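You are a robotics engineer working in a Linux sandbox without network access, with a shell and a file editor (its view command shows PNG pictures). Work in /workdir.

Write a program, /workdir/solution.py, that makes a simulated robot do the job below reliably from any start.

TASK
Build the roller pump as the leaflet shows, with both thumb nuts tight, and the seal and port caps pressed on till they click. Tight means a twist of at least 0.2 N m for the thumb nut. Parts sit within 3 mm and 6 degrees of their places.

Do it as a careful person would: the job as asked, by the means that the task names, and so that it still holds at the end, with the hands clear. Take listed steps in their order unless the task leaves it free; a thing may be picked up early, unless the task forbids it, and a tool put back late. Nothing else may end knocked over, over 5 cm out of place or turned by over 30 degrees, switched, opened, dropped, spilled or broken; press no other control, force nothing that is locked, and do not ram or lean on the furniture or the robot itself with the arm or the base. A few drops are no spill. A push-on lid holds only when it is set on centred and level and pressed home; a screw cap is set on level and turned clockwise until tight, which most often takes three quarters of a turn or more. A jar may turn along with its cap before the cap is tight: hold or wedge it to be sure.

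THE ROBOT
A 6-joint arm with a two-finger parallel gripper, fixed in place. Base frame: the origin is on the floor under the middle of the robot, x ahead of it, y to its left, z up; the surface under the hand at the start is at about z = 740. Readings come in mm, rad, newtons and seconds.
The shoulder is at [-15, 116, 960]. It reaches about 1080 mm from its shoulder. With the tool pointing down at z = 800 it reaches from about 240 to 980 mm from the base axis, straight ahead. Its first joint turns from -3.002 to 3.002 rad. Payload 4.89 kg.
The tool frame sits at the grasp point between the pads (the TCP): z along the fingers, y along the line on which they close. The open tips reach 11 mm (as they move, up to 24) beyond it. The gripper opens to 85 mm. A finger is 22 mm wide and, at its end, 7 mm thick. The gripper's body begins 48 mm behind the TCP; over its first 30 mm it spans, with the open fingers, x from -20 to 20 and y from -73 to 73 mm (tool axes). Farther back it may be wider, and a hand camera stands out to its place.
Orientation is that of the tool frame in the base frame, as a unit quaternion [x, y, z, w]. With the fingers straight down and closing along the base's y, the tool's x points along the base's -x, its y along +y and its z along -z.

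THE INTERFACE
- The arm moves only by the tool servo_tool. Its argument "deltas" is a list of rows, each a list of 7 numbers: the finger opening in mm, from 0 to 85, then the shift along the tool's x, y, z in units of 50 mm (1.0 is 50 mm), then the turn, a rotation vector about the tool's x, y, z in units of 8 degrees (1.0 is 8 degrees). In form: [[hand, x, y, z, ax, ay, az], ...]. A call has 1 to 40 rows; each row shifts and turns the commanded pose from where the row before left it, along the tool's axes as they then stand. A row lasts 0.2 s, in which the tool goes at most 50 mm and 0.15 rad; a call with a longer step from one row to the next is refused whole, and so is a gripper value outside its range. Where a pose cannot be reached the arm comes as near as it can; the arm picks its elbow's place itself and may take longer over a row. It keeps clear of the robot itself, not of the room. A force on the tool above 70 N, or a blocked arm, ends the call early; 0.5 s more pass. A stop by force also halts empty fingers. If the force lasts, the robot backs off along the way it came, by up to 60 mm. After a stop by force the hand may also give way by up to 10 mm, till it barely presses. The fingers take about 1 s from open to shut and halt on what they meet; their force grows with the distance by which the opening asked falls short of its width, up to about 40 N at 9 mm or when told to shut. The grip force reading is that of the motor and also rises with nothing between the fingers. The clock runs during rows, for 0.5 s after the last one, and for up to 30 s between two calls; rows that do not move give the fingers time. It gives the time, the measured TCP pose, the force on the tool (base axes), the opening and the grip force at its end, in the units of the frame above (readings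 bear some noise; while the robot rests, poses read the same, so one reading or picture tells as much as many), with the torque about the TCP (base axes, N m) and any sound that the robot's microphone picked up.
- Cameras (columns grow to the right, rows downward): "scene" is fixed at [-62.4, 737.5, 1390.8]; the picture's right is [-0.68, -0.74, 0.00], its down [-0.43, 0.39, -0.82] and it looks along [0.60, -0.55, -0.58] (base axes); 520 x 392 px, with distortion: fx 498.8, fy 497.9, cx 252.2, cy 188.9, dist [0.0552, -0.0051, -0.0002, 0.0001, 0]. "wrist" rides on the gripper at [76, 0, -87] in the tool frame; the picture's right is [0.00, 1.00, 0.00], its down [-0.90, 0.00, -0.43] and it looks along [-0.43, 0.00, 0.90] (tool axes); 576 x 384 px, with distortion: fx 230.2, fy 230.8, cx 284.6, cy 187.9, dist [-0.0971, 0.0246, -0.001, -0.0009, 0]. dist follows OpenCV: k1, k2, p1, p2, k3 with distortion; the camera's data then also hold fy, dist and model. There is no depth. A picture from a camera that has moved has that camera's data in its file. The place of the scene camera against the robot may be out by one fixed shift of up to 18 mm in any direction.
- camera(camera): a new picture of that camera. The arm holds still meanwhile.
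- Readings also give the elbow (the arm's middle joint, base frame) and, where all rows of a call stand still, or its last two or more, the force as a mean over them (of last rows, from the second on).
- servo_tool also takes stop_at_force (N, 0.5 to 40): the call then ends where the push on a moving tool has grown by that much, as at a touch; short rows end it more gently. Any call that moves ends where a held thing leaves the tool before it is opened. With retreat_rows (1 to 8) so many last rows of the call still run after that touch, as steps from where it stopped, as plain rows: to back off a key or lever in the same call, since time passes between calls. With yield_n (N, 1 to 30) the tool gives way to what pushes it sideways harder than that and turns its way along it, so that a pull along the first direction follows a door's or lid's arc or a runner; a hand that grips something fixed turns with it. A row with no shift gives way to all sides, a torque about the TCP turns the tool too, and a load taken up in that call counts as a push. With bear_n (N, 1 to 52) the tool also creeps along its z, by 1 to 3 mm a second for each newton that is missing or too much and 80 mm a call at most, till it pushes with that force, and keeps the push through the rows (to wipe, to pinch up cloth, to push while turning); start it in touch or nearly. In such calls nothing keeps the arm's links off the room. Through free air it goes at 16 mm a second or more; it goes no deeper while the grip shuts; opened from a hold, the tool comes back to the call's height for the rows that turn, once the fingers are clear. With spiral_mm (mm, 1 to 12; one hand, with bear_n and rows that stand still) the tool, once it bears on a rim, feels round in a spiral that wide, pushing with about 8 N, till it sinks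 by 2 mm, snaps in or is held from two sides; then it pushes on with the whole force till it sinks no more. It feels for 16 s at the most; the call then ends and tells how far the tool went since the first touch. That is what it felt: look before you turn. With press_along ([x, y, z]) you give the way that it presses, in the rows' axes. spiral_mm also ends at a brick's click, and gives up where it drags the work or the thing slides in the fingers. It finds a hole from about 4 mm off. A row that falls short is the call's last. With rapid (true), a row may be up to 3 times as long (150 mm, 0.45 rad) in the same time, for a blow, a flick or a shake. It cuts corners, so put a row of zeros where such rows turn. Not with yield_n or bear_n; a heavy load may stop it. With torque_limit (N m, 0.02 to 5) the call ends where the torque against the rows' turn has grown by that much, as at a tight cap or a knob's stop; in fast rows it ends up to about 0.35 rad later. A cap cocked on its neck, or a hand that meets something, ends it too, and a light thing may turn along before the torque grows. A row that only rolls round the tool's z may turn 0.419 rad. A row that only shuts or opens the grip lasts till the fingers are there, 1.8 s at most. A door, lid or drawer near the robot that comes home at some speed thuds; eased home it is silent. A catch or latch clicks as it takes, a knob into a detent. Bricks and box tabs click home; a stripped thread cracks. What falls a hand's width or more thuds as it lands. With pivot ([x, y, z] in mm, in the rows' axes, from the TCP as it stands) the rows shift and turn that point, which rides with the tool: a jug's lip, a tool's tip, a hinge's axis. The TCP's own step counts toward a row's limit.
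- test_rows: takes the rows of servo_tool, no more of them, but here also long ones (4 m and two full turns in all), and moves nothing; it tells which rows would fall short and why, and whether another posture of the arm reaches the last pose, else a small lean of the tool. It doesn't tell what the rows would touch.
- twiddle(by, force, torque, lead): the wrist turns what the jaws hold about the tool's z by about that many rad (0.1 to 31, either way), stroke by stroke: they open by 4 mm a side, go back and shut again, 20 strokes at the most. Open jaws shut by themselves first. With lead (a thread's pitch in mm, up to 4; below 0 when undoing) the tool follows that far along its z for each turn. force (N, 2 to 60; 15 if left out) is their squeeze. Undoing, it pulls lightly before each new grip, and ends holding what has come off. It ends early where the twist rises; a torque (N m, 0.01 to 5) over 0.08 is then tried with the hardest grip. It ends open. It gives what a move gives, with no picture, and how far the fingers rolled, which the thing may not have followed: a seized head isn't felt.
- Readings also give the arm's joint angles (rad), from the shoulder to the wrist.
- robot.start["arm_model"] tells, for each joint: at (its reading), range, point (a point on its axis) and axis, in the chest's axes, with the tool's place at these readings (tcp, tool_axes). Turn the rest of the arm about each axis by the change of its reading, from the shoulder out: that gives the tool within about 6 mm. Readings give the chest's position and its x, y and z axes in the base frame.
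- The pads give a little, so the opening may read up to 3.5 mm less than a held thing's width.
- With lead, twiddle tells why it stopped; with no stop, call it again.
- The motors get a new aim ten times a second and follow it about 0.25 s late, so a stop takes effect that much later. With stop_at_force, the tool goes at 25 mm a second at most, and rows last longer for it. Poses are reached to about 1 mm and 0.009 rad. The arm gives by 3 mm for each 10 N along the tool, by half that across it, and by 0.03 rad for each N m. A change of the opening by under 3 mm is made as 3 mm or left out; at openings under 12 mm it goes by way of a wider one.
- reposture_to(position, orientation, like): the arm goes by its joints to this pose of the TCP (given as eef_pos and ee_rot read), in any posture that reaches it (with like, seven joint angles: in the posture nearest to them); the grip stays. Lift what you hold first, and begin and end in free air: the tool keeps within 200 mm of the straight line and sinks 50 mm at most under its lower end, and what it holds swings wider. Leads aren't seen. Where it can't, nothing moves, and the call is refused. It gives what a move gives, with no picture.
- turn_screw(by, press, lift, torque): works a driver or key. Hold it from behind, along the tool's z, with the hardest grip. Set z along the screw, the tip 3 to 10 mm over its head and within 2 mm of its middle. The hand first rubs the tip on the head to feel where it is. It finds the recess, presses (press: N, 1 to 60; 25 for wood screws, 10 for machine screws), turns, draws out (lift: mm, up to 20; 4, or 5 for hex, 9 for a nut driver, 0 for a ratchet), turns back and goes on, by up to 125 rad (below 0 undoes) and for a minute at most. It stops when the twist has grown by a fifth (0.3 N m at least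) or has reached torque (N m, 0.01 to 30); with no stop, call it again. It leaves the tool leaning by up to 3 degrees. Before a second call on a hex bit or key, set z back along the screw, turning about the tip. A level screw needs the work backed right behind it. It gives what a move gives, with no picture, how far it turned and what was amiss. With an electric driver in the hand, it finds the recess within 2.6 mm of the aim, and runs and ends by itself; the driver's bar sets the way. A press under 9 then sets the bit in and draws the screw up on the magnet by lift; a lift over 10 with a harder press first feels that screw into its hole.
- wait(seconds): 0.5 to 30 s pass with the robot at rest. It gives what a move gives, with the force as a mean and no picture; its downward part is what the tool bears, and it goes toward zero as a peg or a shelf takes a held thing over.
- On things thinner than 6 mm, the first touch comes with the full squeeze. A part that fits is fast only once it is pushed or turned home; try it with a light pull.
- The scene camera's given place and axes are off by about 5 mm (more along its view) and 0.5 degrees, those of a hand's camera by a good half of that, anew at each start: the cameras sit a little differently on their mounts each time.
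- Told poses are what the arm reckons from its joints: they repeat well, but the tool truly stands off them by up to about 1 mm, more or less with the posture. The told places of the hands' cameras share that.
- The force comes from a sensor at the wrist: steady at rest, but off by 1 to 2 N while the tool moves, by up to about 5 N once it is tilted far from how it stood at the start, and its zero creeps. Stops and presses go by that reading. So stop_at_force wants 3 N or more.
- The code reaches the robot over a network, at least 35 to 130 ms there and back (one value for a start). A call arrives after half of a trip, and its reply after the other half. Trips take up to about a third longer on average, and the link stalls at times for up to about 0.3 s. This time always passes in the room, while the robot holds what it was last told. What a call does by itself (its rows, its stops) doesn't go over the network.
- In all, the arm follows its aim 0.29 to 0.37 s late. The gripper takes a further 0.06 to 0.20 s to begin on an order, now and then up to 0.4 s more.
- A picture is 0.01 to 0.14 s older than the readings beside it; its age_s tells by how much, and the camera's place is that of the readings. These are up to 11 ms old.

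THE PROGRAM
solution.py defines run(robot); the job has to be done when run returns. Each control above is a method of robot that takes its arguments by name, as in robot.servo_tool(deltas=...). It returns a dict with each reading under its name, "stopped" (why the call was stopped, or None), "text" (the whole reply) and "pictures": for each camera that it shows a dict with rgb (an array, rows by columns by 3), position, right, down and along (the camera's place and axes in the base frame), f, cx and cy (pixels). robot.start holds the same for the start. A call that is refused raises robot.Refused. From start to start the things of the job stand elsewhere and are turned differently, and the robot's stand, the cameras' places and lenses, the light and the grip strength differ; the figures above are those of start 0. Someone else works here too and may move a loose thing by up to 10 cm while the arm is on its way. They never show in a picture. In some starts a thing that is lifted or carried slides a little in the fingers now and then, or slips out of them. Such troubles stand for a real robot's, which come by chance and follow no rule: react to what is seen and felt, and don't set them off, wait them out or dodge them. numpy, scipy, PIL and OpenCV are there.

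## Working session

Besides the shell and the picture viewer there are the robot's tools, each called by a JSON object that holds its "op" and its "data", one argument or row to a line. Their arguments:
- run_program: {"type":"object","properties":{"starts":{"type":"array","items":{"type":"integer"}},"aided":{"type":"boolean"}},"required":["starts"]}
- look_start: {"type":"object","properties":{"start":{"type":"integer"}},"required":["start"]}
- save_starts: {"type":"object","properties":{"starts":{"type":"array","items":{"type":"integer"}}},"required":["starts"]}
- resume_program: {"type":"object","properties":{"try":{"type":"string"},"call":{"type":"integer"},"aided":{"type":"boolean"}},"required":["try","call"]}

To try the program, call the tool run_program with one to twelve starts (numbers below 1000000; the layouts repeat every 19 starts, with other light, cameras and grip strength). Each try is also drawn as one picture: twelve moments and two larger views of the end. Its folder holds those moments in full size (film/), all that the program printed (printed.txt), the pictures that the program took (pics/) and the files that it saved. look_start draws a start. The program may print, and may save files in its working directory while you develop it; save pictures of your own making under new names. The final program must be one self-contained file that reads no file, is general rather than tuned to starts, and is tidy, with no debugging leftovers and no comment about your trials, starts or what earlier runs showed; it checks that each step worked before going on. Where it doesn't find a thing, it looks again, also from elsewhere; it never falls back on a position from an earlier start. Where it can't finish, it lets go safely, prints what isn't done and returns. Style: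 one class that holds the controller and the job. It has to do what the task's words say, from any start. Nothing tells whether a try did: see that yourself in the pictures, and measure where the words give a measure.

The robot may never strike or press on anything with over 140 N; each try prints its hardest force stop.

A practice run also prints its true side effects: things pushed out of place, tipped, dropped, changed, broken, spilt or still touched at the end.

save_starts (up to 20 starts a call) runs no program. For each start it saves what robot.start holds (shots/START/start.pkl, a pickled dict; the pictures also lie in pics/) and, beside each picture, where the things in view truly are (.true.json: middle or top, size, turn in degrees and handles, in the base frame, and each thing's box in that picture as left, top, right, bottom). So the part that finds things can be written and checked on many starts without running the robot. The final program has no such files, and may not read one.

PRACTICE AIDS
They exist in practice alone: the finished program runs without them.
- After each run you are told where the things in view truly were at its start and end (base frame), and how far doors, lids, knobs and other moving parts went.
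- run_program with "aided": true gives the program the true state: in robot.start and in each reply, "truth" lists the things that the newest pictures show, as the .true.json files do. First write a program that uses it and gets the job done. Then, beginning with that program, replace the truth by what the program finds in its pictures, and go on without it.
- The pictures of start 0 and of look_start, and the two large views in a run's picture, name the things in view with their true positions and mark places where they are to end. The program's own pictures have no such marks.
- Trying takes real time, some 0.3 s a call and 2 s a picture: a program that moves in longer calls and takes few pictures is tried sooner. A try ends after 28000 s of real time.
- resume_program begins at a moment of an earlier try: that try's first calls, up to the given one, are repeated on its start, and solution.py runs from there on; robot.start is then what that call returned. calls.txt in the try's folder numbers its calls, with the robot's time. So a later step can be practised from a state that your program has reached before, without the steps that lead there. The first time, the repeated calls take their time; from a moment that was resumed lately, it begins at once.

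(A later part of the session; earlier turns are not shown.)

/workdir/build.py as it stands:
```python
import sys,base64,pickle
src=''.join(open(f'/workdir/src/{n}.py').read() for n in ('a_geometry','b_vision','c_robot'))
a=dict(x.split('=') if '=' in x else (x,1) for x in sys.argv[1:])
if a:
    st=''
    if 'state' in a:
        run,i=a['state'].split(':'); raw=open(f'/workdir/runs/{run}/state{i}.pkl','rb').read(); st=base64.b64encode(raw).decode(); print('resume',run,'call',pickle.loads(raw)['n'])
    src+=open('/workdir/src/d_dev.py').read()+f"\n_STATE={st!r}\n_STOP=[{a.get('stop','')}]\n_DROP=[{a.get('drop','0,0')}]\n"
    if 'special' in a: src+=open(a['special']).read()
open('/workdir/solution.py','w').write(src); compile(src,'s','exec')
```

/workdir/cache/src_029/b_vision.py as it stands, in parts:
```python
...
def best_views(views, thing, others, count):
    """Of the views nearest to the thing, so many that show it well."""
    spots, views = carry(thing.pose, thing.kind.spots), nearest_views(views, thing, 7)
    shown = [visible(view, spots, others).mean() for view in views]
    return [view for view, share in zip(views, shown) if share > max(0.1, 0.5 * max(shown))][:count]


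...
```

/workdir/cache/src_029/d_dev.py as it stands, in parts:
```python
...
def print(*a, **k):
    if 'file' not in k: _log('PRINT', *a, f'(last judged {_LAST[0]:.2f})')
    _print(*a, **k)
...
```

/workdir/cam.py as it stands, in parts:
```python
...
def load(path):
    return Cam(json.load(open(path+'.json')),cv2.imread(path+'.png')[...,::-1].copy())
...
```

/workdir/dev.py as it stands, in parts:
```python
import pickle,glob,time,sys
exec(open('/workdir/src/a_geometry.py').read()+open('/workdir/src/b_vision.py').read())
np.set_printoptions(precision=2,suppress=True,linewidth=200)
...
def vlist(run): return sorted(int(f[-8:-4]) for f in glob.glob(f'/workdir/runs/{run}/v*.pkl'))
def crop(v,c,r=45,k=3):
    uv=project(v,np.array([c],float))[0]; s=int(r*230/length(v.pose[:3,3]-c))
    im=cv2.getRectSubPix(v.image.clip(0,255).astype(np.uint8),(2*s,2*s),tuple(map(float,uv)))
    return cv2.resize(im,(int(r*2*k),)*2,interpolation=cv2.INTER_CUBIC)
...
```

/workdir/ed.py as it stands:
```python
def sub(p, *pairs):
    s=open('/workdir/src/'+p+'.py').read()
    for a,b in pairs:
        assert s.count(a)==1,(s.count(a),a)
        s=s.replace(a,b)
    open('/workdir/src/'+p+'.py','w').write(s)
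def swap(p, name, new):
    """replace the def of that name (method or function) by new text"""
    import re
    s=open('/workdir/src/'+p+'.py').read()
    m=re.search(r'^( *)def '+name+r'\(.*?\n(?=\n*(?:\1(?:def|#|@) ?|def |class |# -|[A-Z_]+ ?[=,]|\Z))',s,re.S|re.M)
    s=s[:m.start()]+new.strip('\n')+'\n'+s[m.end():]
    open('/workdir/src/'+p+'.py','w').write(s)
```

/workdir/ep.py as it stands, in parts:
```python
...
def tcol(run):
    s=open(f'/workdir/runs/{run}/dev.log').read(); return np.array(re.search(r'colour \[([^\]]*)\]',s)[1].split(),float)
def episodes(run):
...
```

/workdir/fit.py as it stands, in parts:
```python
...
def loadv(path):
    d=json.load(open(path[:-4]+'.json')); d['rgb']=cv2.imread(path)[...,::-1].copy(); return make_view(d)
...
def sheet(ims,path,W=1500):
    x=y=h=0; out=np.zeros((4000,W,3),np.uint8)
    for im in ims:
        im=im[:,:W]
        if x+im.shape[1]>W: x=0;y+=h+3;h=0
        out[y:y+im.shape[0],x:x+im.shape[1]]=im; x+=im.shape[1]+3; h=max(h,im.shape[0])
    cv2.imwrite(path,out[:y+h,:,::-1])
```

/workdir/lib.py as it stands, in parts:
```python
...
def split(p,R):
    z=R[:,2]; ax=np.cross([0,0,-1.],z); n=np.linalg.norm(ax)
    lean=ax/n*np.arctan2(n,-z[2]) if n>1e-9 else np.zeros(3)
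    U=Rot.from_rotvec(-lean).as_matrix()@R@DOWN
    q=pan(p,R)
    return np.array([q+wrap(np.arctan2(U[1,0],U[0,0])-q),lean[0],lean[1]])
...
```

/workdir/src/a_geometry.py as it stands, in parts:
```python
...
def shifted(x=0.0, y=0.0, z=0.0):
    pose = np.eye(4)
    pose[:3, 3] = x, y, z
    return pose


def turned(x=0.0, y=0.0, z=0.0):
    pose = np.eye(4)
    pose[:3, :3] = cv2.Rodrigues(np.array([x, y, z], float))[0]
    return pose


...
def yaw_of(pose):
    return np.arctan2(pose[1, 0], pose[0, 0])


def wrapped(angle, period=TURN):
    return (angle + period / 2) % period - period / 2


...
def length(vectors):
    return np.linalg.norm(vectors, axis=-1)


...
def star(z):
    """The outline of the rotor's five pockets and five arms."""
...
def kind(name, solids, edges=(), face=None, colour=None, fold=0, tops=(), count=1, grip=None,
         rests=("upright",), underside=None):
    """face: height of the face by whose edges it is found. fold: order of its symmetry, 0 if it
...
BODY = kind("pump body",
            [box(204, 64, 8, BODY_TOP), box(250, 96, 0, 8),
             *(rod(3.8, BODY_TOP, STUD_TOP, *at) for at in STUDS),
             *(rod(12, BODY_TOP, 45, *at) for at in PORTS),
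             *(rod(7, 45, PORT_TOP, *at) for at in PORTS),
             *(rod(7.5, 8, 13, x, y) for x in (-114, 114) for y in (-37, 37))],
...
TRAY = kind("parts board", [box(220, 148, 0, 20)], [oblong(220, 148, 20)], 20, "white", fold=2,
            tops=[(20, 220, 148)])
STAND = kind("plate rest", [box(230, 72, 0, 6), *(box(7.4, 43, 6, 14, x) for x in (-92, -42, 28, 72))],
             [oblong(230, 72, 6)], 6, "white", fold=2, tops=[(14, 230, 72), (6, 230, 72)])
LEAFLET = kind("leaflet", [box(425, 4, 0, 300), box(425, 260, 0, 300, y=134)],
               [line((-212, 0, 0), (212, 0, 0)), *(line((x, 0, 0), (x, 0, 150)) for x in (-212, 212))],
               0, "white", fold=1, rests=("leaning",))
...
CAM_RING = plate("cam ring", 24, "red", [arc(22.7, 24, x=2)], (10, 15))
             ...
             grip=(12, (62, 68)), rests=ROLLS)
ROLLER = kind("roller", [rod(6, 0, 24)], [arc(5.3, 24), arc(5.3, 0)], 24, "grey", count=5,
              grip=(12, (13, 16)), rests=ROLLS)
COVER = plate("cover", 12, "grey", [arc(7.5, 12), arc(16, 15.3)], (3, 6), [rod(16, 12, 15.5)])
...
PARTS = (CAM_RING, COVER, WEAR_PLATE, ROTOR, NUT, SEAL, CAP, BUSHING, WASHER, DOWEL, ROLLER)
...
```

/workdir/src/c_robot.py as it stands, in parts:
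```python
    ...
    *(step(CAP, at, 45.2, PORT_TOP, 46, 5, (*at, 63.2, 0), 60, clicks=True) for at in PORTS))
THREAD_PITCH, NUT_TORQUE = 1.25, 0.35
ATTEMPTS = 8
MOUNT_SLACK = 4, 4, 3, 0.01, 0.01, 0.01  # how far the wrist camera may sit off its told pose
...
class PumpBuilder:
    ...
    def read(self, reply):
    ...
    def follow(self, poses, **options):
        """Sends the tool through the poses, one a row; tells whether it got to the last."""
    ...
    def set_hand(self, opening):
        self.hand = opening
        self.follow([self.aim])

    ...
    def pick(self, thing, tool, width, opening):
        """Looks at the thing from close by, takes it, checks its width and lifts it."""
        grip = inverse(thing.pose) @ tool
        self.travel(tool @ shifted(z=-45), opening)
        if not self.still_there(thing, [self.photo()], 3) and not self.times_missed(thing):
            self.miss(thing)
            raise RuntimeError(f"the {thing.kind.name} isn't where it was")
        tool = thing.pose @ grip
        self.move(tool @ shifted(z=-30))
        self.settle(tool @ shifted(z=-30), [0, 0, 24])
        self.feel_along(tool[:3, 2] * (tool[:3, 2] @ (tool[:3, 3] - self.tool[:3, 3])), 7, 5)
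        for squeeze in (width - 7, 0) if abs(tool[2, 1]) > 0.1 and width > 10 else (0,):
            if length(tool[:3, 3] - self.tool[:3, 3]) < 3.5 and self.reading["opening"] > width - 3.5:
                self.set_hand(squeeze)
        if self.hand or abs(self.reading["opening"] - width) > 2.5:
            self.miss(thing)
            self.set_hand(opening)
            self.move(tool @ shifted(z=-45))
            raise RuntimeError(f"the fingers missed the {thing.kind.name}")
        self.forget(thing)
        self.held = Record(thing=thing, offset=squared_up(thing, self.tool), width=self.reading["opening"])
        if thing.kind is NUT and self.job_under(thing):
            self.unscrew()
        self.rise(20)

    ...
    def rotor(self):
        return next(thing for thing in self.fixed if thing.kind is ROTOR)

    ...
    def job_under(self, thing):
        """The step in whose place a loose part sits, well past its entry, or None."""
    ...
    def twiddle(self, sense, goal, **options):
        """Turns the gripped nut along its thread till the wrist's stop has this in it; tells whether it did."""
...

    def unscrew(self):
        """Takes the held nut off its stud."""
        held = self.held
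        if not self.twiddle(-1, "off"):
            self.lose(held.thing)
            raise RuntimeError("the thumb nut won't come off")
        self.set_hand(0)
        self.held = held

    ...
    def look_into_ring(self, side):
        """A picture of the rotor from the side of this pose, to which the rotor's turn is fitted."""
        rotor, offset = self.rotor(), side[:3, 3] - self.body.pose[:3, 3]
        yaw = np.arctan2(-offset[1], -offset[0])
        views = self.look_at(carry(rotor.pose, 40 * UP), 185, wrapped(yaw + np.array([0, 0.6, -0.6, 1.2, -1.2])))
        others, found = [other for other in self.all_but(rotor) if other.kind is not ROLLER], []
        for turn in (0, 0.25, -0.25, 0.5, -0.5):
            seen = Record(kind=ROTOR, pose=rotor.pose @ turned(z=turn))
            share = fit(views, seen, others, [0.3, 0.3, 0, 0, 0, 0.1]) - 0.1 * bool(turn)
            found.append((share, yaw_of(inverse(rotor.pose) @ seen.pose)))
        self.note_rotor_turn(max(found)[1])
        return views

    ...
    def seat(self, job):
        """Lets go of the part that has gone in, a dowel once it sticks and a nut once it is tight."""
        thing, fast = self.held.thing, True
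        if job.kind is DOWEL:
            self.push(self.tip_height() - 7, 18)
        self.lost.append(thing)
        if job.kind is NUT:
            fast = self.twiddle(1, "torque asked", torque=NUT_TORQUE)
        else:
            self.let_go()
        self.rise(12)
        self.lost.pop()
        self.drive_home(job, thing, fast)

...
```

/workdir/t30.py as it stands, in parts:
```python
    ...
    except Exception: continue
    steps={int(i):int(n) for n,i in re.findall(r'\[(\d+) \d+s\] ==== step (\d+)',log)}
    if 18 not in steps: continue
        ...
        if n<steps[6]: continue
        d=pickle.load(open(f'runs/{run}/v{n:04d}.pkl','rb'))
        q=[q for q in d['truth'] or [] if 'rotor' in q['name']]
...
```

```bash
cd /workdir && cat > t31.py <<'EOF'
from ep import *
import pickle,re
for run in sys.argv[1:]:
    log=open(f'runs/{run}/dev.log').read()
    steps={int(i):int(n) for n,i in re.findall(r'\[(\d+) \d+s\] ==== step (\d+)',log)}
    L=[(int(m.group(1)),m.group(2)[:110]) for m in re.finditer(r'\[(\d+) \d+s\] (.*)',log) if steps[11]-3<=int(m.group(1))<=steps[12]+12]
    for n in vlist(run):
        if not steps[11]-3<=n<=steps[13]: continue
        d=pickle.load(open(f'runs/{run}/v{n:04d}.pkl','rb'))
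        q=[q for q in d['truth'] or [] if 'rotor' in q['name']]
        if q: L.append((n,f"   ROTOR {wrapped(q[0]['yaw']+90,72)} {q[0]['centre']} tilt {q[0]['tilt']}"))
    print('==',run)
    for n,l in sorted(L,key=lambda x:x[0]):
        if not re.match('plan_grip|check_held|pick',l): print(n,re.sub(' +',' ',l))
EOF
python3 t31.py 023_start2 023_start23 023_start30 022_start0
```

```text
== 023_start2
373 look_into_ring 1 rotor -4.2
373 pocket_is_full True
373 ==== step 11 cover
373  ROTOR 0.0 [710.0, 200.0, 808.0] tilt 0
375 look_into_ring 1 rotor -4.6
375  ROTOR 0.0 [710.0, 200.0, 808.0] tilt 0
388 look_into_ring 1 rotor -0.5
388  ROTOR 4.0 [710.0, 200.0, 808.0] tilt 0
391  ROTOR 4.0 [710.0, 200.0, 808.0] tilt 0
401  ROTOR 4.0 [710.0, 200.0, 808.0] tilt 0
404  reply servo_tool ['bear_n'] [[710.6, 200.7, 833.7]] w 54.7 F [-0.2, 0.2, -0.4]
406 insert foot 66.3 (release 66) off [ 0.4 -0. ] F [-0.7, -0.4, -0.6]
412 feel_top 78.4 for 78.3
413 ==== step 12 washer
416  ROTOR 4.0 [711.0, 200.0, 808.0] tilt 0
422  ROTOR 4.0 [711.0, 200.0, 808.0] tilt 0
424 insert foot 80.3 (release 79) off [0.1 0. ] F [-0.6, -0.2, 1.7]
== 023_start23
345 look_into_ring 1 rotor -4.3
345 pocket_is_full True
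345 ==== step 11 cover
345  ROTOR -2.0 [660.0, 151.0, 808.0] tilt 0
347 look_into_ring 1 rotor -4.3
347  ROTOR -2.0 [660.0, 151.0, 808.0] tilt 0
357 look_into_ring 1 rotor 1.0
357  ROTOR 2.0 [660.0, 150.0, 808.0] tilt 0
360  ROTOR 2.0 [660.0, 150.0, 808.0] tilt 0
370  ROTOR 2.0 [660.0, 150.0, 808.0] tilt 0
377  reply servo_tool ['bear_n'] [[659.8, 149.6, 843.9]] w 55.3 F [-0.3, 1.1, -0.8]
379 insert foot 65.8 (release 66) off [-0.2 0.4] F [-0.3, 0.5, 1.3]
388 feel_top 78.0 for 78.0
389 ==== step 12 washer
392  ROTOR 2.0 [660.0, 151.0, 808.0] tilt 0
398  ROTOR 2.0 [660.0, 151.0, 808.0] tilt 0
400 insert foot 79.5 (release 79) off [-0.3 0.3] F [0.0, 0.1, 1.8]
== 023_start30
367 look_into_ring 1 rotor -4.3
367 pocket_is_full True
367 ==== step 11 cover
367  ROTOR -1.0 [710.0, 150.0, 808.0] tilt 0
369 look_into_ring 1 rotor -4.2
369  ROTOR -1.0 [710.0, 150.0, 808.0] tilt 0
379 look_into_ring 1 rotor -0.0
379  ROTOR 3.0 [710.0, 150.0, 808.0] tilt 0
382  ROTOR 3.0 [710.0, 150.0, 808.0] tilt 0
392  ROTOR 3.0 [710.0, 150.0, 808.0] tilt 0
394 insert foot 65.7 (release 66) off [-0.1 0. ] F [0.0, 0.1, -0.4]
400 feel_top 78.2 for 78.0
401 ==== step 12 washer
404  ROTOR 3.0 [710.0, 150.0, 808.0] tilt 0
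414  ROTOR 3.0 [710.0, 150.0, 808.0] tilt 0
== 022_start0
358 look_into_ring 1 rotor -1.7
358 pocket_is_full True
358 ==== step 11 cover
358  ROTOR -1.0 [660.0, 250.0, 808.0] tilt 0
360 look_into_ring 1 rotor -3.9
360  ROTOR -1.0 [660.0, 250.0, 808.0] tilt 0
371 look_into_ring 1 rotor 2.2
371  ROTOR 3.0 [660.0, 250.0, 808.0] tilt 0
374  ROTOR 3.0 [660.0, 250.0, 808.0] tilt 0
384  ROTOR 3.0 [660.0, 250.0, 808.0] tilt 0
386 insert foot 66.3 (release 66) off [ 0.5 -0.1] F [0.2, -0.8, -0.8]
391 feel_top 78.0 for 78.3
392 ==== step 12 washer
395  ROTOR 3.0 [660.0, 249.0, 808.0] tilt 0
401 PRINT the fingers missed the washer; trying again (last judged 0.89)
404  ROTOR 3.0 [660.0, 249.0, 808.0] tilt 0
410  ROTOR 3.0 [660.0, 249.0, 808.0] tilt 0
```

```bash
cd /workdir && cat > t32.py <<'EOF'
# error of the rotor's turn as measured in the ring, by view side
from ep import *
import pickle,re
KN={k.name:k for k in (*PARTS,BODY,TRAY,STAND,LEAFLET)}
FULL=kind('full',ROTOR.solids,[star(40),arc(5.2,84),*(arc(5.3,40,14.4*np.cos(a),14.4*np.sin(a)) for a in np.arange(5)*TURN/5)],40,'dark',fold=5)
E=[]
for run in sorted(d for d in os.listdir('runs') if '022'<d<'029'):
    try: log=open(f'runs/{run}/dev.log').read()
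    except Exception: continue
    vs=set(vlist(run))
    for n in sorted({int(n) for n in re.findall(r'\[(\d+) \d+s\] look_into_ring 1',log)}&vs):
        d=pickle.load(open(f'runs/{run}/v{n:04d}.pkl','rb')); v=loadv(run,n)
        q=[q for q in d['truth'] or [] if 'rotor' in q['name']]
        if not q: continue
        T=[Record(kind=KN[k],pose=p) for k,p in d['things']]; ro=[t for t in T if t.kind is ROTOR][0]
        nr=sum(1 for x in d['truth'] if 'roller' in x['name'] and length(np.array(x['centre'])-ro.pose[:3,3]-[0,0,28])<18)
        o=[t for t in T if t.kind not in (ROTOR,ROLLER)]; true=np.radians(q[0]['yaw'])
        side=np.degrees(np.arctan2(*(v.pose[1::-1,3]-ro.pose[1::-1,3])))
        e=[]
        for K,sl in ((ROTOR,.3),(ROTOR,1),(FULL,.3),(FULL,1)):
            s=Record(kind=K,pose=shifted(*ro.pose[:3,3])@turned(z=true+np.random.choice([-.05,.05]))); fit([v],s,o,[sl,sl,0,0,0,.1]); e.append(np.degrees(wrapped(yaw_of(s.pose)-true,TURN/5)))
        E.append((run,n,nr,side,*e))
pickle.dump(E,open('/tmp/E.pkl','wb'))
A=np.array([e[2:] for e in E])
for nr in range(6):
    a=A[A[:,0]==nr]; print(nr,len(a),'mean',a[:,2:].mean(0).round(1),'sd',a[:,2:].std(0).round(1),'max',np.abs(a[:,2:]).max(0).round(1))
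a=A[A[:,0]>=4]
for lo in range(-180,180,30):
    b=a[(a[:,1]>=lo)&(a[:,1]<lo+30)]
    if len(b): print(lo,len(b),'mean',b[:,2:].mean(0).round(1),'sd',b[:,2:].std(0).round(1))
EOF
python3 t32.py
```

```text
0 24 mean [-0.  -0.   0.1  0. ] sd [0.2 0.2 0.3 0.2] max [0.5 0.5 0.7 0.5]
1 24 mean [-0.2 -0.2 -0.2 -0.2] sd [0.3 0.3 0.3 0.3] max [0.8 0.8 0.8 0.8]
2 36 mean [-0.  -0.1  0.1  0.1] sd [0.5 0.6 0.5 0.5] max [1.3 1.4 1.1 1.4]
3 36 mean [ 0.  -0.3 -0.4 -0.5] sd [1.2 1.4 0.6 0.7] max [3.3 3.7 2.  1.8]
4 46 mean [-0.5 -0.5 -0.1 -0. ] sd [1.3 1.4 0.6 0.5] max [2.9 3.4 1.5 1.4]
5 181 mean [ 0.1 -0.2  0.2  0.1] sd [2.1 2.1 0.6 0.7] max [5.  5.1 2.2 1.9]
-180 48 mean [-0.3 -0.6  0.2  0.1] sd [1.  1.2 0.7 0.7]
-120 16 mean [-0.8 -1.2 -0.3 -0.4] sd [0.8 1.  0.5 0.5]
-90 15 mean [-1.2 -0.5 -0.  -0.1] sd [1.3 0.8 0.7 0.7]
-60 2 mean [-1.8 -1.2 -0.9 -1.1] sd [0.3 0.7 0.  0.1]
-30 27 mean [0.4 0.  0.  0. ] sd [1.8 1.8 0.6 0.6]
0 2 mean [ 0.4  0.5 -0.4 -0.3] sd [1.6 1.6 0.3 0.1]
30 43 mean [-0.2 -0.2  0.1  0.2] sd [2.2 2.1 0.6 0.5]
90 5 mean [-1.8 -0.6  0.1  0.2] sd [2.3 2.5 0.4 0.3]
120 65 mean [0.6 0.2 0.3 0.3] sd [2.4 2.6 0.6 0.6]
150 4 mean [-0.1 -0.   0.5  0.1] sd [0.5 0.5 0.4 0.3]
```

```bash
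cd /workdir && cat > e.py <<'EOF'
from ed import *
sub('a_geometry',('''ROLLER = kind("roller",''','''FILLED_ROTOR = kind("rotor with its rollers", ROTOR.solids,
                    [star(40), arc(5.2, 84), *(arc(5.3, 40, *14.4 * turned(z=TURN * i / 5)[:2, 0]) for i in range(5))],
                    fold=5)
ROLLER = kind("roller",'''))
sub('c_robot',('seen = Record(kind=ROTOR, pose=rotor.pose @ turned(z=turn))','seen = Record(kind=FILLED_ROTOR, pose=rotor.pose @ turned(z=turn))'),
('THREAD_PITCH, NUT_TORQUE = 1.25, 0.35\n','THREAD_PITCH = 1.25\nNUT_TORQUES = 0.35, 0.35, 0.35, 0.35, 0.3, 0.3, 0.26  # asked for in turn: a weak grip slides on the nut before 0.35\n'),
('''fast = self.twiddle(1, "torque asked", torque=NUT_TORQUE)''','''fast = self.twiddle(job, 1, "torque asked", [{"torque": torque} for torque in NUT_TORQUES])'''),
('''    def unscrew(self):''','''    def unscrew(self, job):'''),
('''self.twiddle(-1, "off")''','''self.twiddle(job, -1, "off", [{}] * 7)'''),
('''            self.unscrew()''','''            self.unscrew(self.job_under(thing))'''))
swap('c_robot','twiddle','''    def twiddle(self, job, sense, goal, rounds):
        """Turns the gripped nut along its thread till the wrist's stop has the goal in it; tells whether it did.
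        Each round has its own options, and after each the open fingers go back to the nut's height."""
        grip, foot = self.tool[:3, 3], self.held.thing.pose[2, 3] - self.table
        self.held, risen = None, 0.0
        for options in rounds:
            self.read(self.robot.twiddle(by=31 * sense, lead=THREAD_PITCH * sense, **options))
            self.aim, self.hand = self.tool.copy(), self.reading["opening"]
            if goal in (self.reading["stopped"] or ""):
                return True
            risen -= sense * abs(self.reading["fingers rolled"]) * THREAD_PITCH / TURN
            risen = np.clip(foot + risen, job.foot, job.release + 4) - foot
            self.set_hand(NUT.grip[0] + 14)
            self.follow([shifted(*grip + risen * UP - self.tool[:3, 3]) @ self.tool] * 2)
        return False
''')
EOF
python3 e.py; cat > t33.py <<'EOF'
# multi-seed rotor turn from a wrong prior
from ep import *
import pickle,re
KN={k.name:k for k in (*PARTS,BODY,TRAY,STAND,LEAFLET)}
A=[]
for run,n,nr,side,*_ in pickle.load(open('/tmp/E.pkl','rb')):
    d=pickle.load(open(f'runs/{run}/v{n:04d}.pkl','rb')); v=loadv(run,n)
    q=[q for q in d['truth'] if 'rotor' in q['name']]
    T=[Record(kind=KN[k],pose=p) for k,p in d['things']]; ro=[t for t in T if t.kind is ROTOR][0]
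    o=[t for t in T if t.kind not in (ROTOR,ROLLER)]; true=np.radians(q[0]['yaw']); e=[]
    for off in (0,np.random.uniform(-.63,.63)):
        F=[]
        for turn in (0,.25,-.25,.5,-.5):
            s=Record(kind=FILLED_ROTOR,pose=shifted(*ro.pose[:3,3])@turned(z=true+off+turn)); F.append((fit([v],s,o,[.3,.3,0,0,0,.1])-.1*bool(turn),np.degrees(wrapped(yaw_of(s.pose)-true,TURN/5))))
        e.append(max(F)[1])
    A.append((nr,*e))
A=np.array(A)
for nr in range(6):
    a=A[A[:,0]==nr][:,1:]; print(nr,len(a),'sd',a.std(0).round(1),'max',np.abs(a).max(0).round(1),'>3:',(np.abs(a)>3).sum(0))
EOF
python3 t33.py
```

```text
0 24 sd [0.3 0.3] max [0.7 1.1] >3: [0 0]
1 24 sd [0.3 1.3] max [0.8 6.1] >3: [0 1]
2 36 sd [0.4 0.7] max [1.1 1.9] >3: [0 0]
3 36 sd [0.6 1.1] max [1.7 4.6] >3: [0 1]
4 46 sd [0.5 1.4] max [1.5 4.2] >3: [0 3]
5 181 sd [0.7 1.1] max [1.9 6.7] >3: [0 2]
```

```bash
cd /workdir && cat > solution.py <<'EOF'
def run(robot):
    r = robot.twiddle(by=3, lead=1.25, torque=0.35)
    print({k: v for k, v in r.items() if k not in ('text', 'pictures')})
    r = robot.twiddle(by=-2, lead=-1.25)
    print({k: v for k, v in r.items() if 'roll' in k or k == 'stopped'})
EOF
ls runs/029_start83/pics | wc -l; python3 - <<'EOF'
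import re,os
P=sorted(f for f in os.listdir('/workdir/runs/029_start83/pics') if f.endswith('png')); print(P[:3],P[-3:])
C=[l.split() for l in open('/workdir/runs/029_start83/calls.txt') if 'camera' in l]
print([(i,c[0],c[1]) for i,c in enumerate(C) if 740<float(c[1])<1560])
EOF
```

```text
348
['000_scene.png', '000_wrist.png', '002_wrist.png'] ['887_wrist.png', '909_wrist.png', '916_wrist.png']
[(72, '367', '743.0'), (73, '369', '749.5'), (74, '371', '753.3'), (75, '374', '760.5'), (76, '384', '779.6'), (77, '394', '801.2'), (78, '396', '804.1'), (79, '398', '806.8'), (80, '400', '809.1'), (81, '402', '811.2'), (82, '404', '813.9'), (83, '406', '849.7'), (84, '408', '853.0'), (85, '410', '857.0'), (86, '412', '860.3'), (87, '415', '865.9'), (88, '426', '894.7'), (89, '428', '899.2'), (90, '430', '902.6'), (91, '432', '907.2'), (92, '434', '911.1'), (93, '436', '917.7'), (94, '438', '923.5'), (95, '440', '927.9'), (96, '443', '935.3'), (97, '455', '964.0'), (98, '457', '969.0'), (99, '459', '972.9'), (100, '461', '979.0'), (101, '463', '985.5'), (102, '465', '989.3'), (103, '468', '996.1'), (104, '483', '1030.2'), (105, '485', '1034.1'), (106, '487', '1037.5'), (107, '489', '1042.1'), (108, '491', '1046.0'), (109, '493', '1052.1'), (110, '495', '1058.0'), (111, '497', '1061.8'), (112, '500', '1067.8'), (113, '506', '1081.2'), (114, '508', '1084.3'), (115, '517', '1096.8'), (116, '521', '1101.9'), (117, '525', '1106.5'), (118, '537', '1142.9'), (119, '539', '1146.8'), (120, '541', '1150.2'), (121, '551', '1168.0'), (122, '553', '1172.9'), (123, '555', '1176.7'), (124, '557', '1182.5'), (125, '559', '1188.3'), (126, '561', '1192.1'), (127, '564', '1198.8'), (128, '570', '1213.1'), (129, '572', '1216.2'), (130, '577', '1225.8'), (131, '589', '1268.7'), (132, '591', '1271.4'),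 (133, '593', '1274.3'), (134, '595', '1276.6'), (135, '597', '1279.3'), (136, '599', '1281.3'), (137, '601', '1314.4'), (138, '603', '1318.3'), (139, '606', '1326.0'), (140, '621', '1362.4'), (141, '637', '1390.7'), (142, '639', '1395.9'), (143, '641', '1399.7'), (144, '643', '1406.4'), (145, '645', '1412.2'), (146, '647', '1416.0'), (147, '650', '1422.5'), (148, '665', '1459.7'), (149, '667', '1464.3'), (150, '669', '1468.8'), (151, '671', '1476.5'), (152, '673', '1480.9'), (153, '675', '1487.5'), (154, '677', '1493.3'), (155, '679', '1497.1'), (156, '682', '1503.0'), (157, '688', '1515.8'), (158, '702', '1547.5'), (159, '708', '1559.8')]
```

{"op": "resume_program", "data": {
  "try": "029_start75",
  "call": 507
}}

```text
start 75: the program ran to its end; ended at 1191 s after 2 calls; force stops 0; side effects: none; picture: runs/031_start75/film.png
truly, at the start (base frame, mm): bronze bushing middle [726.0, 293.0, 747.0], turned -130.0 degrees; pump dowel middle [754.0, 567.0, 773.0], turned -90.0 degrees; pump dowel middle [754.0, 391.0, 773.0], turned -90.0 degrees; pump rotor middle [694.0, 198.0, 782.0], turned 56.0 degrees; pump roller middle [739.0, 326.0, 746.0], turned 88.0 degrees; pump roller middle [760.0, 628.0, 752.0], turned -100.0 degrees; pump roller middle [914.0, 279.0, 752.0], turned 100.0 degrees; pump roller middle [702.0, 627.0, 752.0], turned -14.0 degrees; pump roller middle [602.0, 388.0, 752.0], turned -15.0 degrees; brass wear plate middle [617.0, 43.0, 756.0], turned -83.0 degrees; cam ring middle [720.0, 14.0, 752.0], turned -91.0 degrees; pump cover middle [818.0, -231.0, 748.0], turned -105.0 degrees; thick washer middle [628.0, -49.0, 756.0], turned -83.0 degrees; thick washer middle [635.0, -98.0, 756.0], turned -83.0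 degrees; thumb nut middle [917.0, 11.0, 747.0], turned 135.0 degrees; port cap middle [722.0, -130.0, 749.0], turned -69.0 degrees
truly, at the end (base frame, mm): pump dowel middle [791.0, 233.0, 789.0], turned -90.0 degrees; pump dowel middle [791.0, 167.0, 789.0], turned -130.0 degrees; pump rotor middle [810.0, 200.0, 808.0], turned 52.0 degrees; brass wear plate middle [810.0, 200.0, 780.0], turned -90.0 degrees; cam ring middle [810.0, 200.0, 794.0], turned -90.0 degrees; pump cover middle [810.0, 200.0, 814.0], turned -90.0 degrees; thick washer middle [810.0, 244.0, 820.0], turned -60.0 degrees; thumb nut middle [810.0, 244.0, 837.0], turned 98.0 degrees; port cap middle [722.0, -130.0, 749.0], turned -69.0 degrees; thumb nut middle [810.0, 156.0, 829.0], turned -146.0 degrees; port cap middle [635.0, 222.0, 749.0], turned -24.0 degrees; leaflet middle [1071.0, 211.0, 873.0], turned -94.0 degrees; parts board middle [756.0, 479.0, 750.0], turned -90.0 degrees; plate rest middle [623.0, -7.0, 747.0], turned -83.0 degrees
{'stopped': None, 'time': 1179.5, 'eef_pos': [810.3, 243.9, 860.7], 'ee_rot': [0.397, 0.918, 0.0, -0.002], 'force': [-0.1, -1.1, 0.1], 'mean force': [0.0, -1.25, 0.35], 'moment': [0.14, -0.02, 0.06], 'opening': 41.0, 'gripper_force': 0.0, 'joint angles': [0.143, 0.829, 0.0, 1.117, 1.943, 1.569, 0.96], 'elbow': [369.0, 51.9, 1247.0], 'chest position': [0.1, -0.1, 960.2], 'chest axes': [[1.0, 0.0, 0.0], [0.0, 1.0, 0.0], [0.0, 0.0, 1.0]], 'fingers rolled': 3.002, 'strokes': 3}
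{'stopped': None, 'fingers rolled': -2.007}
```

```bash
cd /workdir && sed -i 's/abs(self.reading\["fingers rolled"\])/abs(self.reading.get("fingers rolled", 0))/' src/c_robot.py && python3 build.py && cat > pics.py <<'EOF'
# pics.py RUN i i i (camera-call ordinals) -> v/a.png
import sys,os,cv2,numpy as np
run=sys.argv[1]; P=sorted((f for f in os.listdir(f'runs/{run}/pics') if f.endswith('wrist.png')),key=lambda f:int(f.split('_')[0]))[1:]
C=[l.split() for l in open(f'runs/{run}/calls.txt') if 'camera' in l]
I=[]
for i in map(int,sys.argv[2:]):
    im=cv2.resize(cv2.imread(f'runs/{run}/pics/{P[i]}')[:,60:516],(380,320),interpolation=cv2.INTER_AREA); cv2.putText(im,f'{i} c{C[i][0]} {C[i][1]}s',(4,16),0,.5,(0,255,255),1); I.append(im)
while len(I)%4: I.append(0*I[0])
cv2.imwrite('v/a.png',np.vstack([np.hstack(I[i:i+4]) for i in range(0,len(I),4)]))
EOF
python3 pics.py 029_start83 75 76 77 87 88 96 103 104 112 113 115 117 127 128 130 137 139 140 147 157
```

```text
(no output)
```

View /workdir/v/a.png

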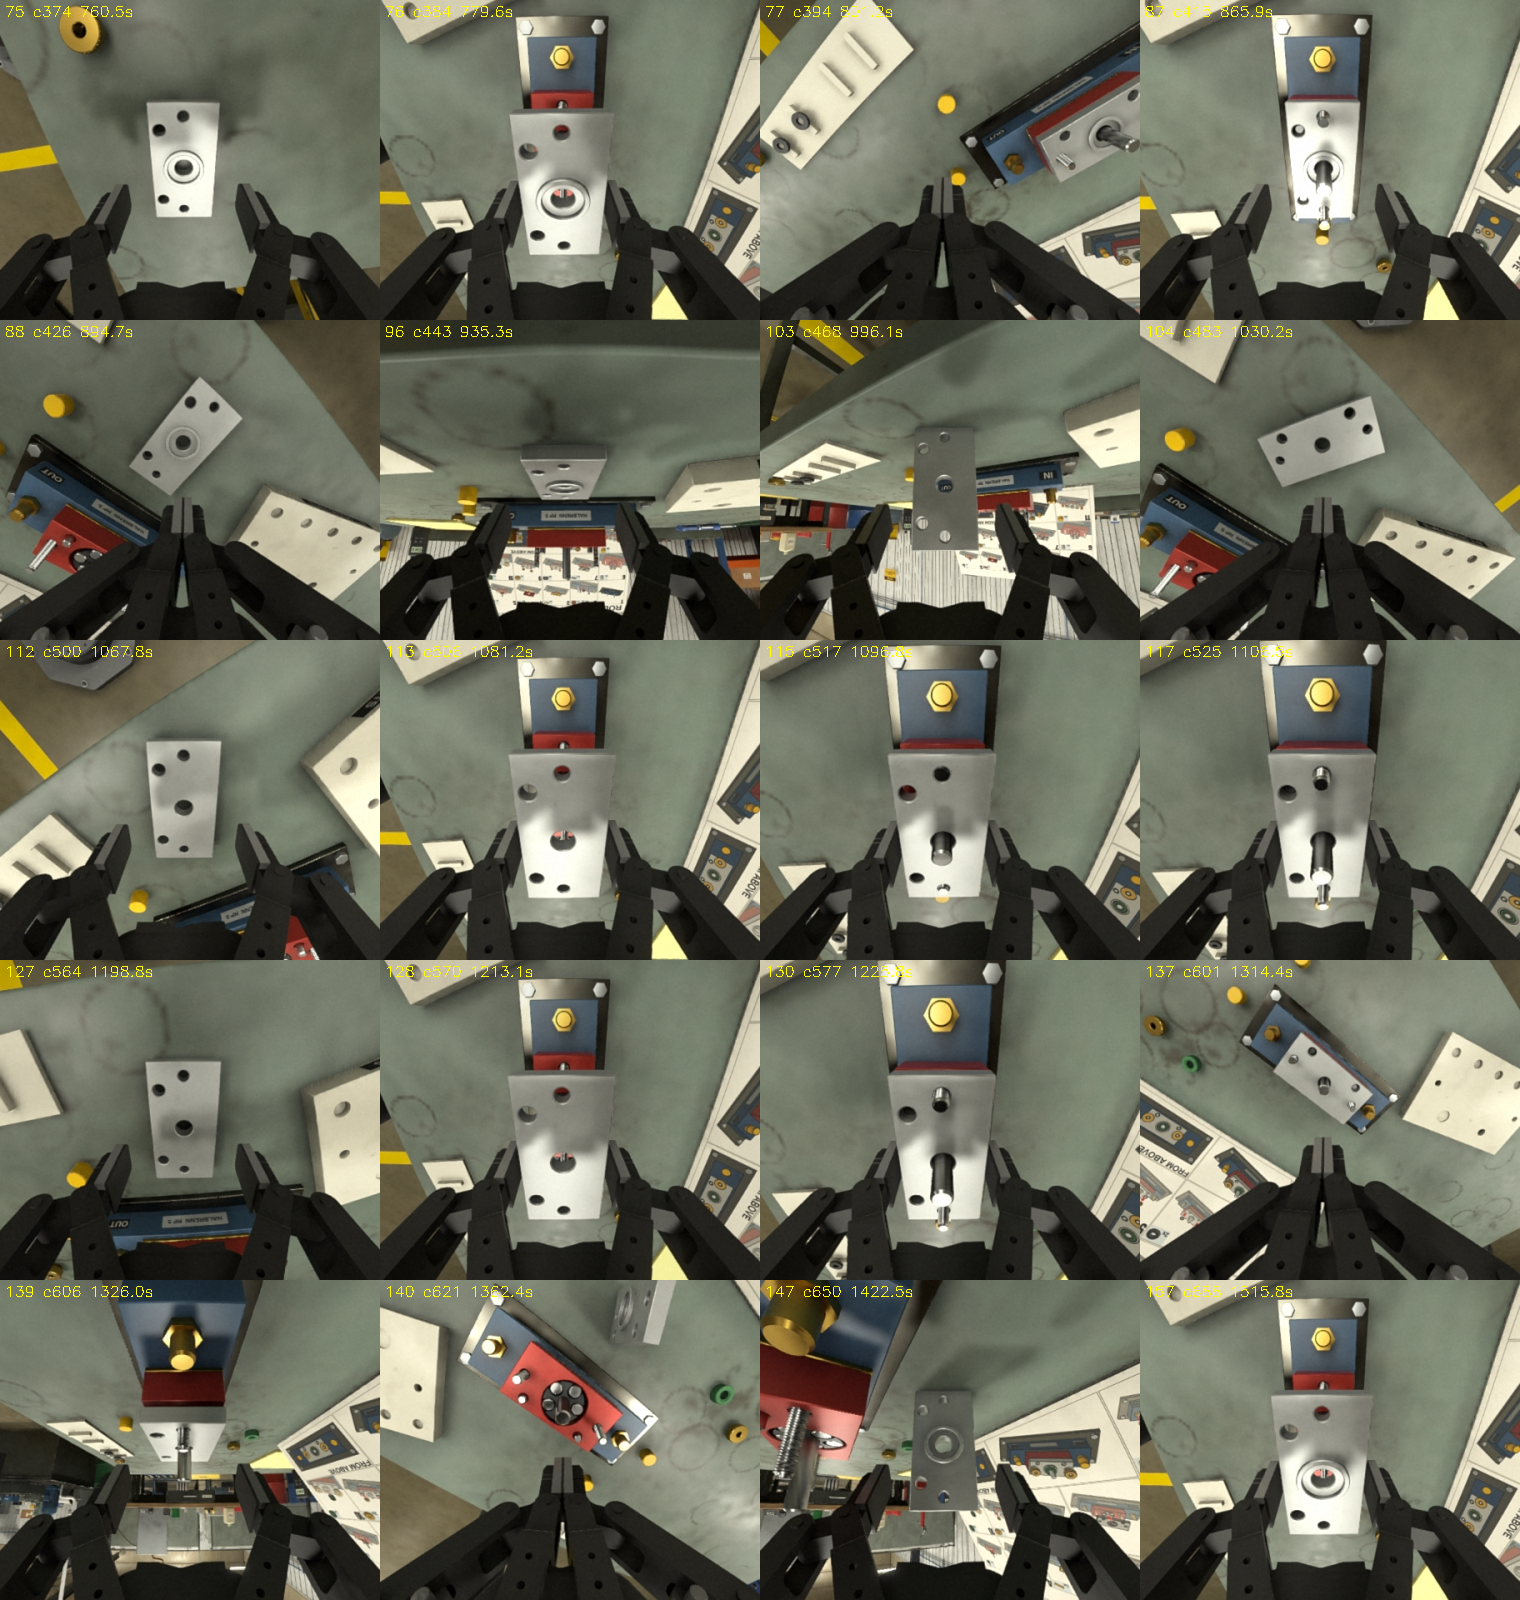

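```bash
cd /workdir && cat dev.py | head -60; cat > t34.py <<'EOF'
# which side of a plate is up
from ep import *
import pickle,re
KN={k.name:k for k in (*PARTS,BODY,TRAY,STAND,LEAFLET)}
S=[]
for run in sorted(d for d in os.listdir('runs') if '022'<d and len(vlist(d))>30):
    vs=vlist(run)[16:]; D=[pickle.load(open(f'runs/{run}/v{n:04d}.pkl','rb')) for n in vs]
    for K,name in ((COVER,'cover'),(CAM_RING,'ring')):
        G={}
        for n,d in zip(vs,D):
            for q in d['truth'] or []:
                if name in q['name'] and (q['tilt']<3 or q['tilt']>177) and d['opening']<5 and length(d['pose'][:3,3]-q['centre'])<290 and not any(k==K.name and abs(p[2,3]-(806 if K is COVER else 782))<2 for k,p in d['things']):
                    G.setdefault((*q['centre'],q['yaw'],q['tilt']),[]).append(n)
        for key,ns in G.items():
            if len(ns)>=2: S.append((run,K.name,key,ns[:6]))
pickle.dump(S,open('cache/plates.pkl','wb')); print(len(S),[(s[0],s[1]) for s in S if s[2][-1]>90])
EOF
python3 t34.py
```

```text
import pickle,glob,time,sys
exec(open('/workdir/src/a_geometry.py').read()+open('/workdir/src/b_vision.py').read())
np.set_printoptions(precision=2,suppress=True,linewidth=200)
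def toolpose(l):
    T=shifted(*l['eef_pos']); T[:3,:3]=Rotation.from_quat(l['ee_rot']).as_matrix(); return T
def load(s):
    L=pickle.load(open(sorted(glob.glob(f'/workdir/runs/00[789]_start{s}/log.pkl'))[0],'rb'))
    V={'high':[],'low':[],'cal':[]}
    for l in L: V[l['tag']].append(make_view(l['cam'],toolpose(l),l['opening'],np.eye(4)))
    return V
TRUTH=pickle.load(open('/workdir/truth.pkl','rb'))
def draw(v,thing,others=(),k=3,pad=12):
    P,_=outline(thing,v.pose[:3,3]); uv=project(v,P); ok=visible(v,P,[thing,*others],thing)
    lo=np.clip(uv.min(0)-pad,0,[570,378]).astype(int); hi=np.clip(uv.max(0)+pad,lo+4,[576,384]).astype(int)
    im=cv2.resize(v.image[lo[1]:hi[1],lo[0]:hi[0]],None,fx=k,fy=k,interpolation=cv2.INTER_CUBIC).clip(0,255).astype(np.uint8)
    for p in ((uv-lo+.5)*k-.5)[ok]: cv2.circle(im,(int(p[0]*16),int(p[1]*16)),12,(255,0,255),-1,cv2.LINE_AA,4)
    return im
def sheet(ims,path='/workdir/v/a.png',W=1600):
    x=y=h=0; out=np.zeros((5000,W,3),np.uint8)
    for im in ims:
        im=im[:,:W]
        if x+im.shape[1]>W: x=0;y+=h+3;h=0
        out[y:y+im.shape[0],x:x+im.shape[1]]=im; x+=im.shape[1]+3; h=max(h,im.shape[0])
    cv2.imwrite(path,out[:y+h,:,::-1])
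KN={k.name:k for k in (*PARTS,BODY,TRAY,STAND,LEAFLET)}
_C=pickle.load(open(sorted(glob.glob('/workdir/runs/007_start0/log.pkl'))[0],'rb'))[0]['cam']
def loadv(run,n):
    d=pickle.load(open(f'/workdir/runs/{run}/v{n:04d}.pkl','rb'))
    v=make_view(dict(_C,rgb=d['rgb']),d['tool'],d['opening'],np.eye(4)); v.image=d['rgb'].astype(np.float32); g=v.image.mean(2,keepdims=True); v.vivid=g+VIVID*(v.image-g); v.told=d['told']; v.pose=d['pose']
    v.things=[Record(kind=KN[k],pose=p,rest='upright') for k,p in d['things']]; v.truth=d['truth']; v.tool=d['tool']; v.opening=d['opening']
    v.held=d['held'] and Record(kind=KN[d['held'][0]],pose=d['tool']@d['held'][1],offset=d['held'][1]); return v
def vlist(run): return sorted(int(f[-8:-4]) for f in glob.glob(f'/workdir/runs/{run}/v*.pkl'))
def crop(v,c,r=45,k=3):
    uv=project(v,np.array([c],float))[0]; s=int(r*230/length(v.pose[:3,3]-c))
    im=cv2.getRectSubPix(v.image.clip(0,255).astype(np.uint8),(2*s,2*s),tuple(map(float,uv)))
    return cv2.resize(im,(int(r*2*k),)*2,interpolation=cv2.INTER_CUBIC)
def near(run,a,b): return [loadv(run,n) for n in vlist(run) if a<=n<=b]
120 [('024_start38', 'cam ring'), ('024_start39', 'cover'), ('024_start46', 'cover'), ('026_start53', 'cover'), ('028_start66', 'cover'), ('028_start67', 'cover')]
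```

```bash
cd /workdir && cat > t35.py <<'EOF'
from ep import *
import pickle
S=pickle.load(open('cache/plates.pkl','rb')); ims=[]; R={}
def part(K,edges): return kind('x',K.solids,edges,fold=1)
for run,name,key,ns in S:
    K=KN[name]; V=[loadv(run,n) for n in ns]; inv=key[4]>90
    best=None
    for yaw in (0,np.pi):
        t=Record(kind=K,rest='askew',pose=shifted(*key[:3])@turned(z=np.radians(key[3])+yaw)@(DOWN if inv else np.eye(4))@shifted(z=-K.height/2))
        W=best_views(V,t,[],3); t.share=fit(W,t,[],[2,2,1,.02,.02,.1])
        if best is None or t.share>best.share: best=t
    t=best; th=2*K.solids[0,2]
    u=Record(kind=K,pose=t.pose@shifted(z=th)@DOWN); u.share=fit(W,u,[],[2,2,1,.02,.02,.1])
    if K is COVER:
        up=u if inv else t
        o=[fit(W,Record(kind=part(K,[arc(r,15.3)]),pose=up.pose),[],[.3,.3,0,0,0,0],reaches=(1.5,)) for r in (16,13)]
    else:
        o=[fit(W,Record(kind=part(K,[arc(22.7,24 if x.pose[2,2]>0 else 0,x=2)]),pose=x.pose),[],[.1,.1,0,0,0,0],reaches=(1.5,)) for x in (t,u)]
    R.setdefault((name,inv),[]).append((t.share,u.share,t.share-u.share,*o))
    if K is COVER and (inv or len(ims)<6): ims.append(crop(W[0],key[:3],60,2))
for k,a in R.items():
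    a=np.array(a); print(k,len(a)); print(np.percentile(a,[0,5,50,95,100],0) if len(a)>6 else a)
sheet(ims)
EOF
python3 t35.py
```

```text
('cover', False) 60
[[ 0.77  0.78 -0.1   0.5   0.34]
 [ 0.84  0.92 -0.08  0.59  0.43]
 [ 0.96  0.99 -0.03  0.83  0.6 ]
 [ 0.98  1.   -0.01  0.94  0.83]
 [ 0.99  1.   -0.    0.97  0.88]]
('cam ring', False) 54
[[0.95 0.77 0.16 0.92 0.03]
 [0.97 0.79 0.17 0.97 0.05]
 [0.99 0.81 0.18 0.98 0.08]
 [1.   0.82 0.19 0.99 0.15]
 [1.   0.83 0.2  0.99 0.17]]
('cam ring', True) 1
[[1.   0.82 0.18 0.98 0.1 ]]
('cover', True) 5
[[0.99 0.79 0.21 0.02 0.01]
 [0.99 0.79 0.21 0.01 0.01]
 [1.   0.78 0.21 0.   0.  ]
 [1.   0.78 0.22 0.   0.  ]
 [0.97 0.77 0.2  0.01 0.01]]
```

View /workdir/v/a.png

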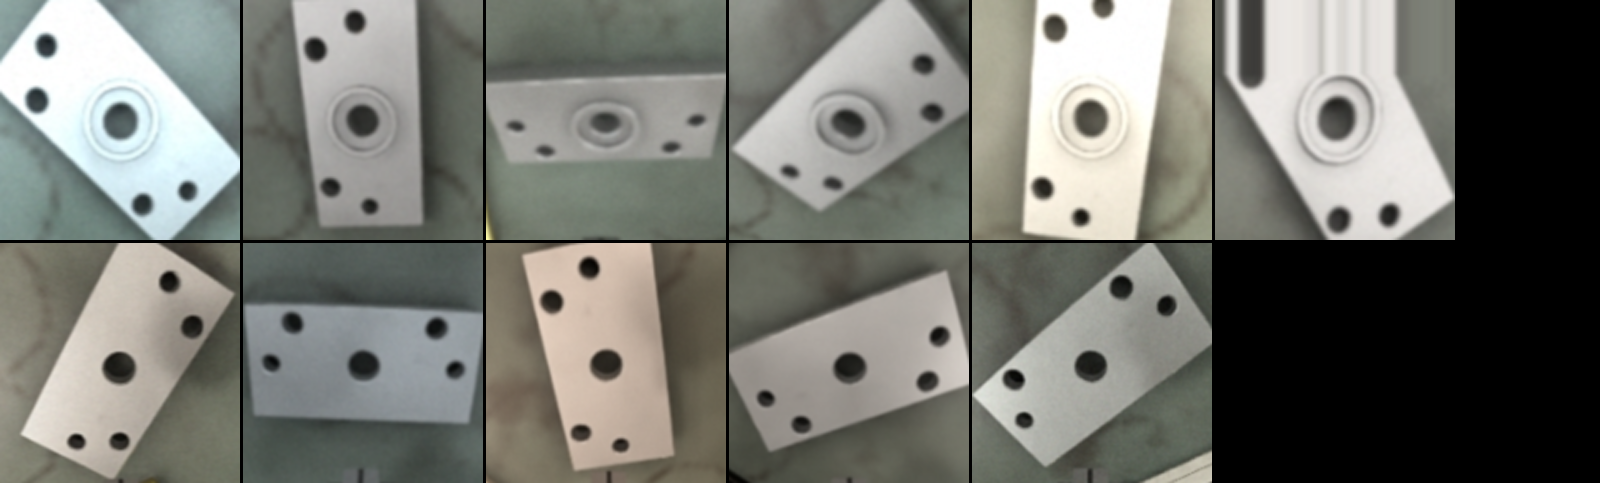

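```bash
cd /workdir && sed -n 384,394p runs/029_start83/calls.txt | tr '\n' ';'; echo; sed -n 570,589p runs/029_start83/calls.txt | tr '\n' ';'; echo; grep -l "didn't get there" runs/*/dev.log; grep -h -B5 -A3 "didn't get there.*held thing" runs/*/dev.log | sed 's/  */ /g' | cut -c1-190 | head -60
```

```text
384 779.6 s camera;385 781.3 s servo_tool;386 782.5 s servo_tool;387 786.9 s servo_tool;388 788.2 s servo_tool;389 790.0 s servo_tool;390 792.6 s servo_tool;391 794.7 s servo_tool;392 796.5 s servo_tool;393 801.2 s servo_tool;394 801.2 s camera;
570 1213.1 s camera;571 1216.2 s servo_tool;572 1216.2 s camera;573 1218.2 s servo_tool;574 1222.6 s servo_tool;575 1224.6 s servo_tool;576 1225.7 s servo_tool;577 1225.8 s camera;578 1230.5 s servo_tool;579 1231.7 s servo_tool;580 1249.0 s servo_tool;581 1250.2 s servo_tool;582 1251.8 s servo_tool;583 1253.5 s servo_tool;584 1255.1 s servo_tool;585 1257.5 s servo_tool;586 1261.2 s servo_tool;587 1263.1 s servo_tool;588 1268.6 s servo_tool;589 1268.7 s camera;
runs/023_start30/dev.log
runs/024_start38/dev.log
runs/024_start40/dev.log
runs/028_start69/dev.log
[837 1805s] plan_grip cover [781. -30. 745.] 0.98 lean 0 roll 0.82 span 610 w 55 +16 tool in thing [ 0.1 -0. 23.2]
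[844 1819s] pick share 0.92 w 54.8 offset [ 0.2 -0. 22.9]
[846 1824s] check_held slid 0.0 truth d [ 0.9 0.2 -0.7] tilt 0
[848 1830s] insert foot 66.0 (release 66) off [0.1 0.1] F [0.1, -0.3, 1.6]
[852 1838s] reply servo_tool [] ['stopped in row 6: the held thing left the tool; the commanded pose is now the measured one'] w 0.0 F [-0.2, -0.2, 1.1]
[852 1838s] PRINT the arm didn't get there: stopped in row 6: the held thing left the tool; the commanded pose is now the measured one; trying again (last judged 0.92)
[873 1904s] look_closer cover askew [761. 250. 811.] 0.86 tilt 179 (truth d [-1. 0. 5.] tilt 0)
[873 1904s] survey [760. 250.] 6 spots for cover, 8 loose, lacking []: cover askew [761. 250. 811.] 0.86
[873 1904s] plan_grip cover askew [761. 250. 811.] 0.86 lean 1 roll 1.73 span 636 w 55.0 +16.0 tool in thing [ 0. -0. -8.2]
```

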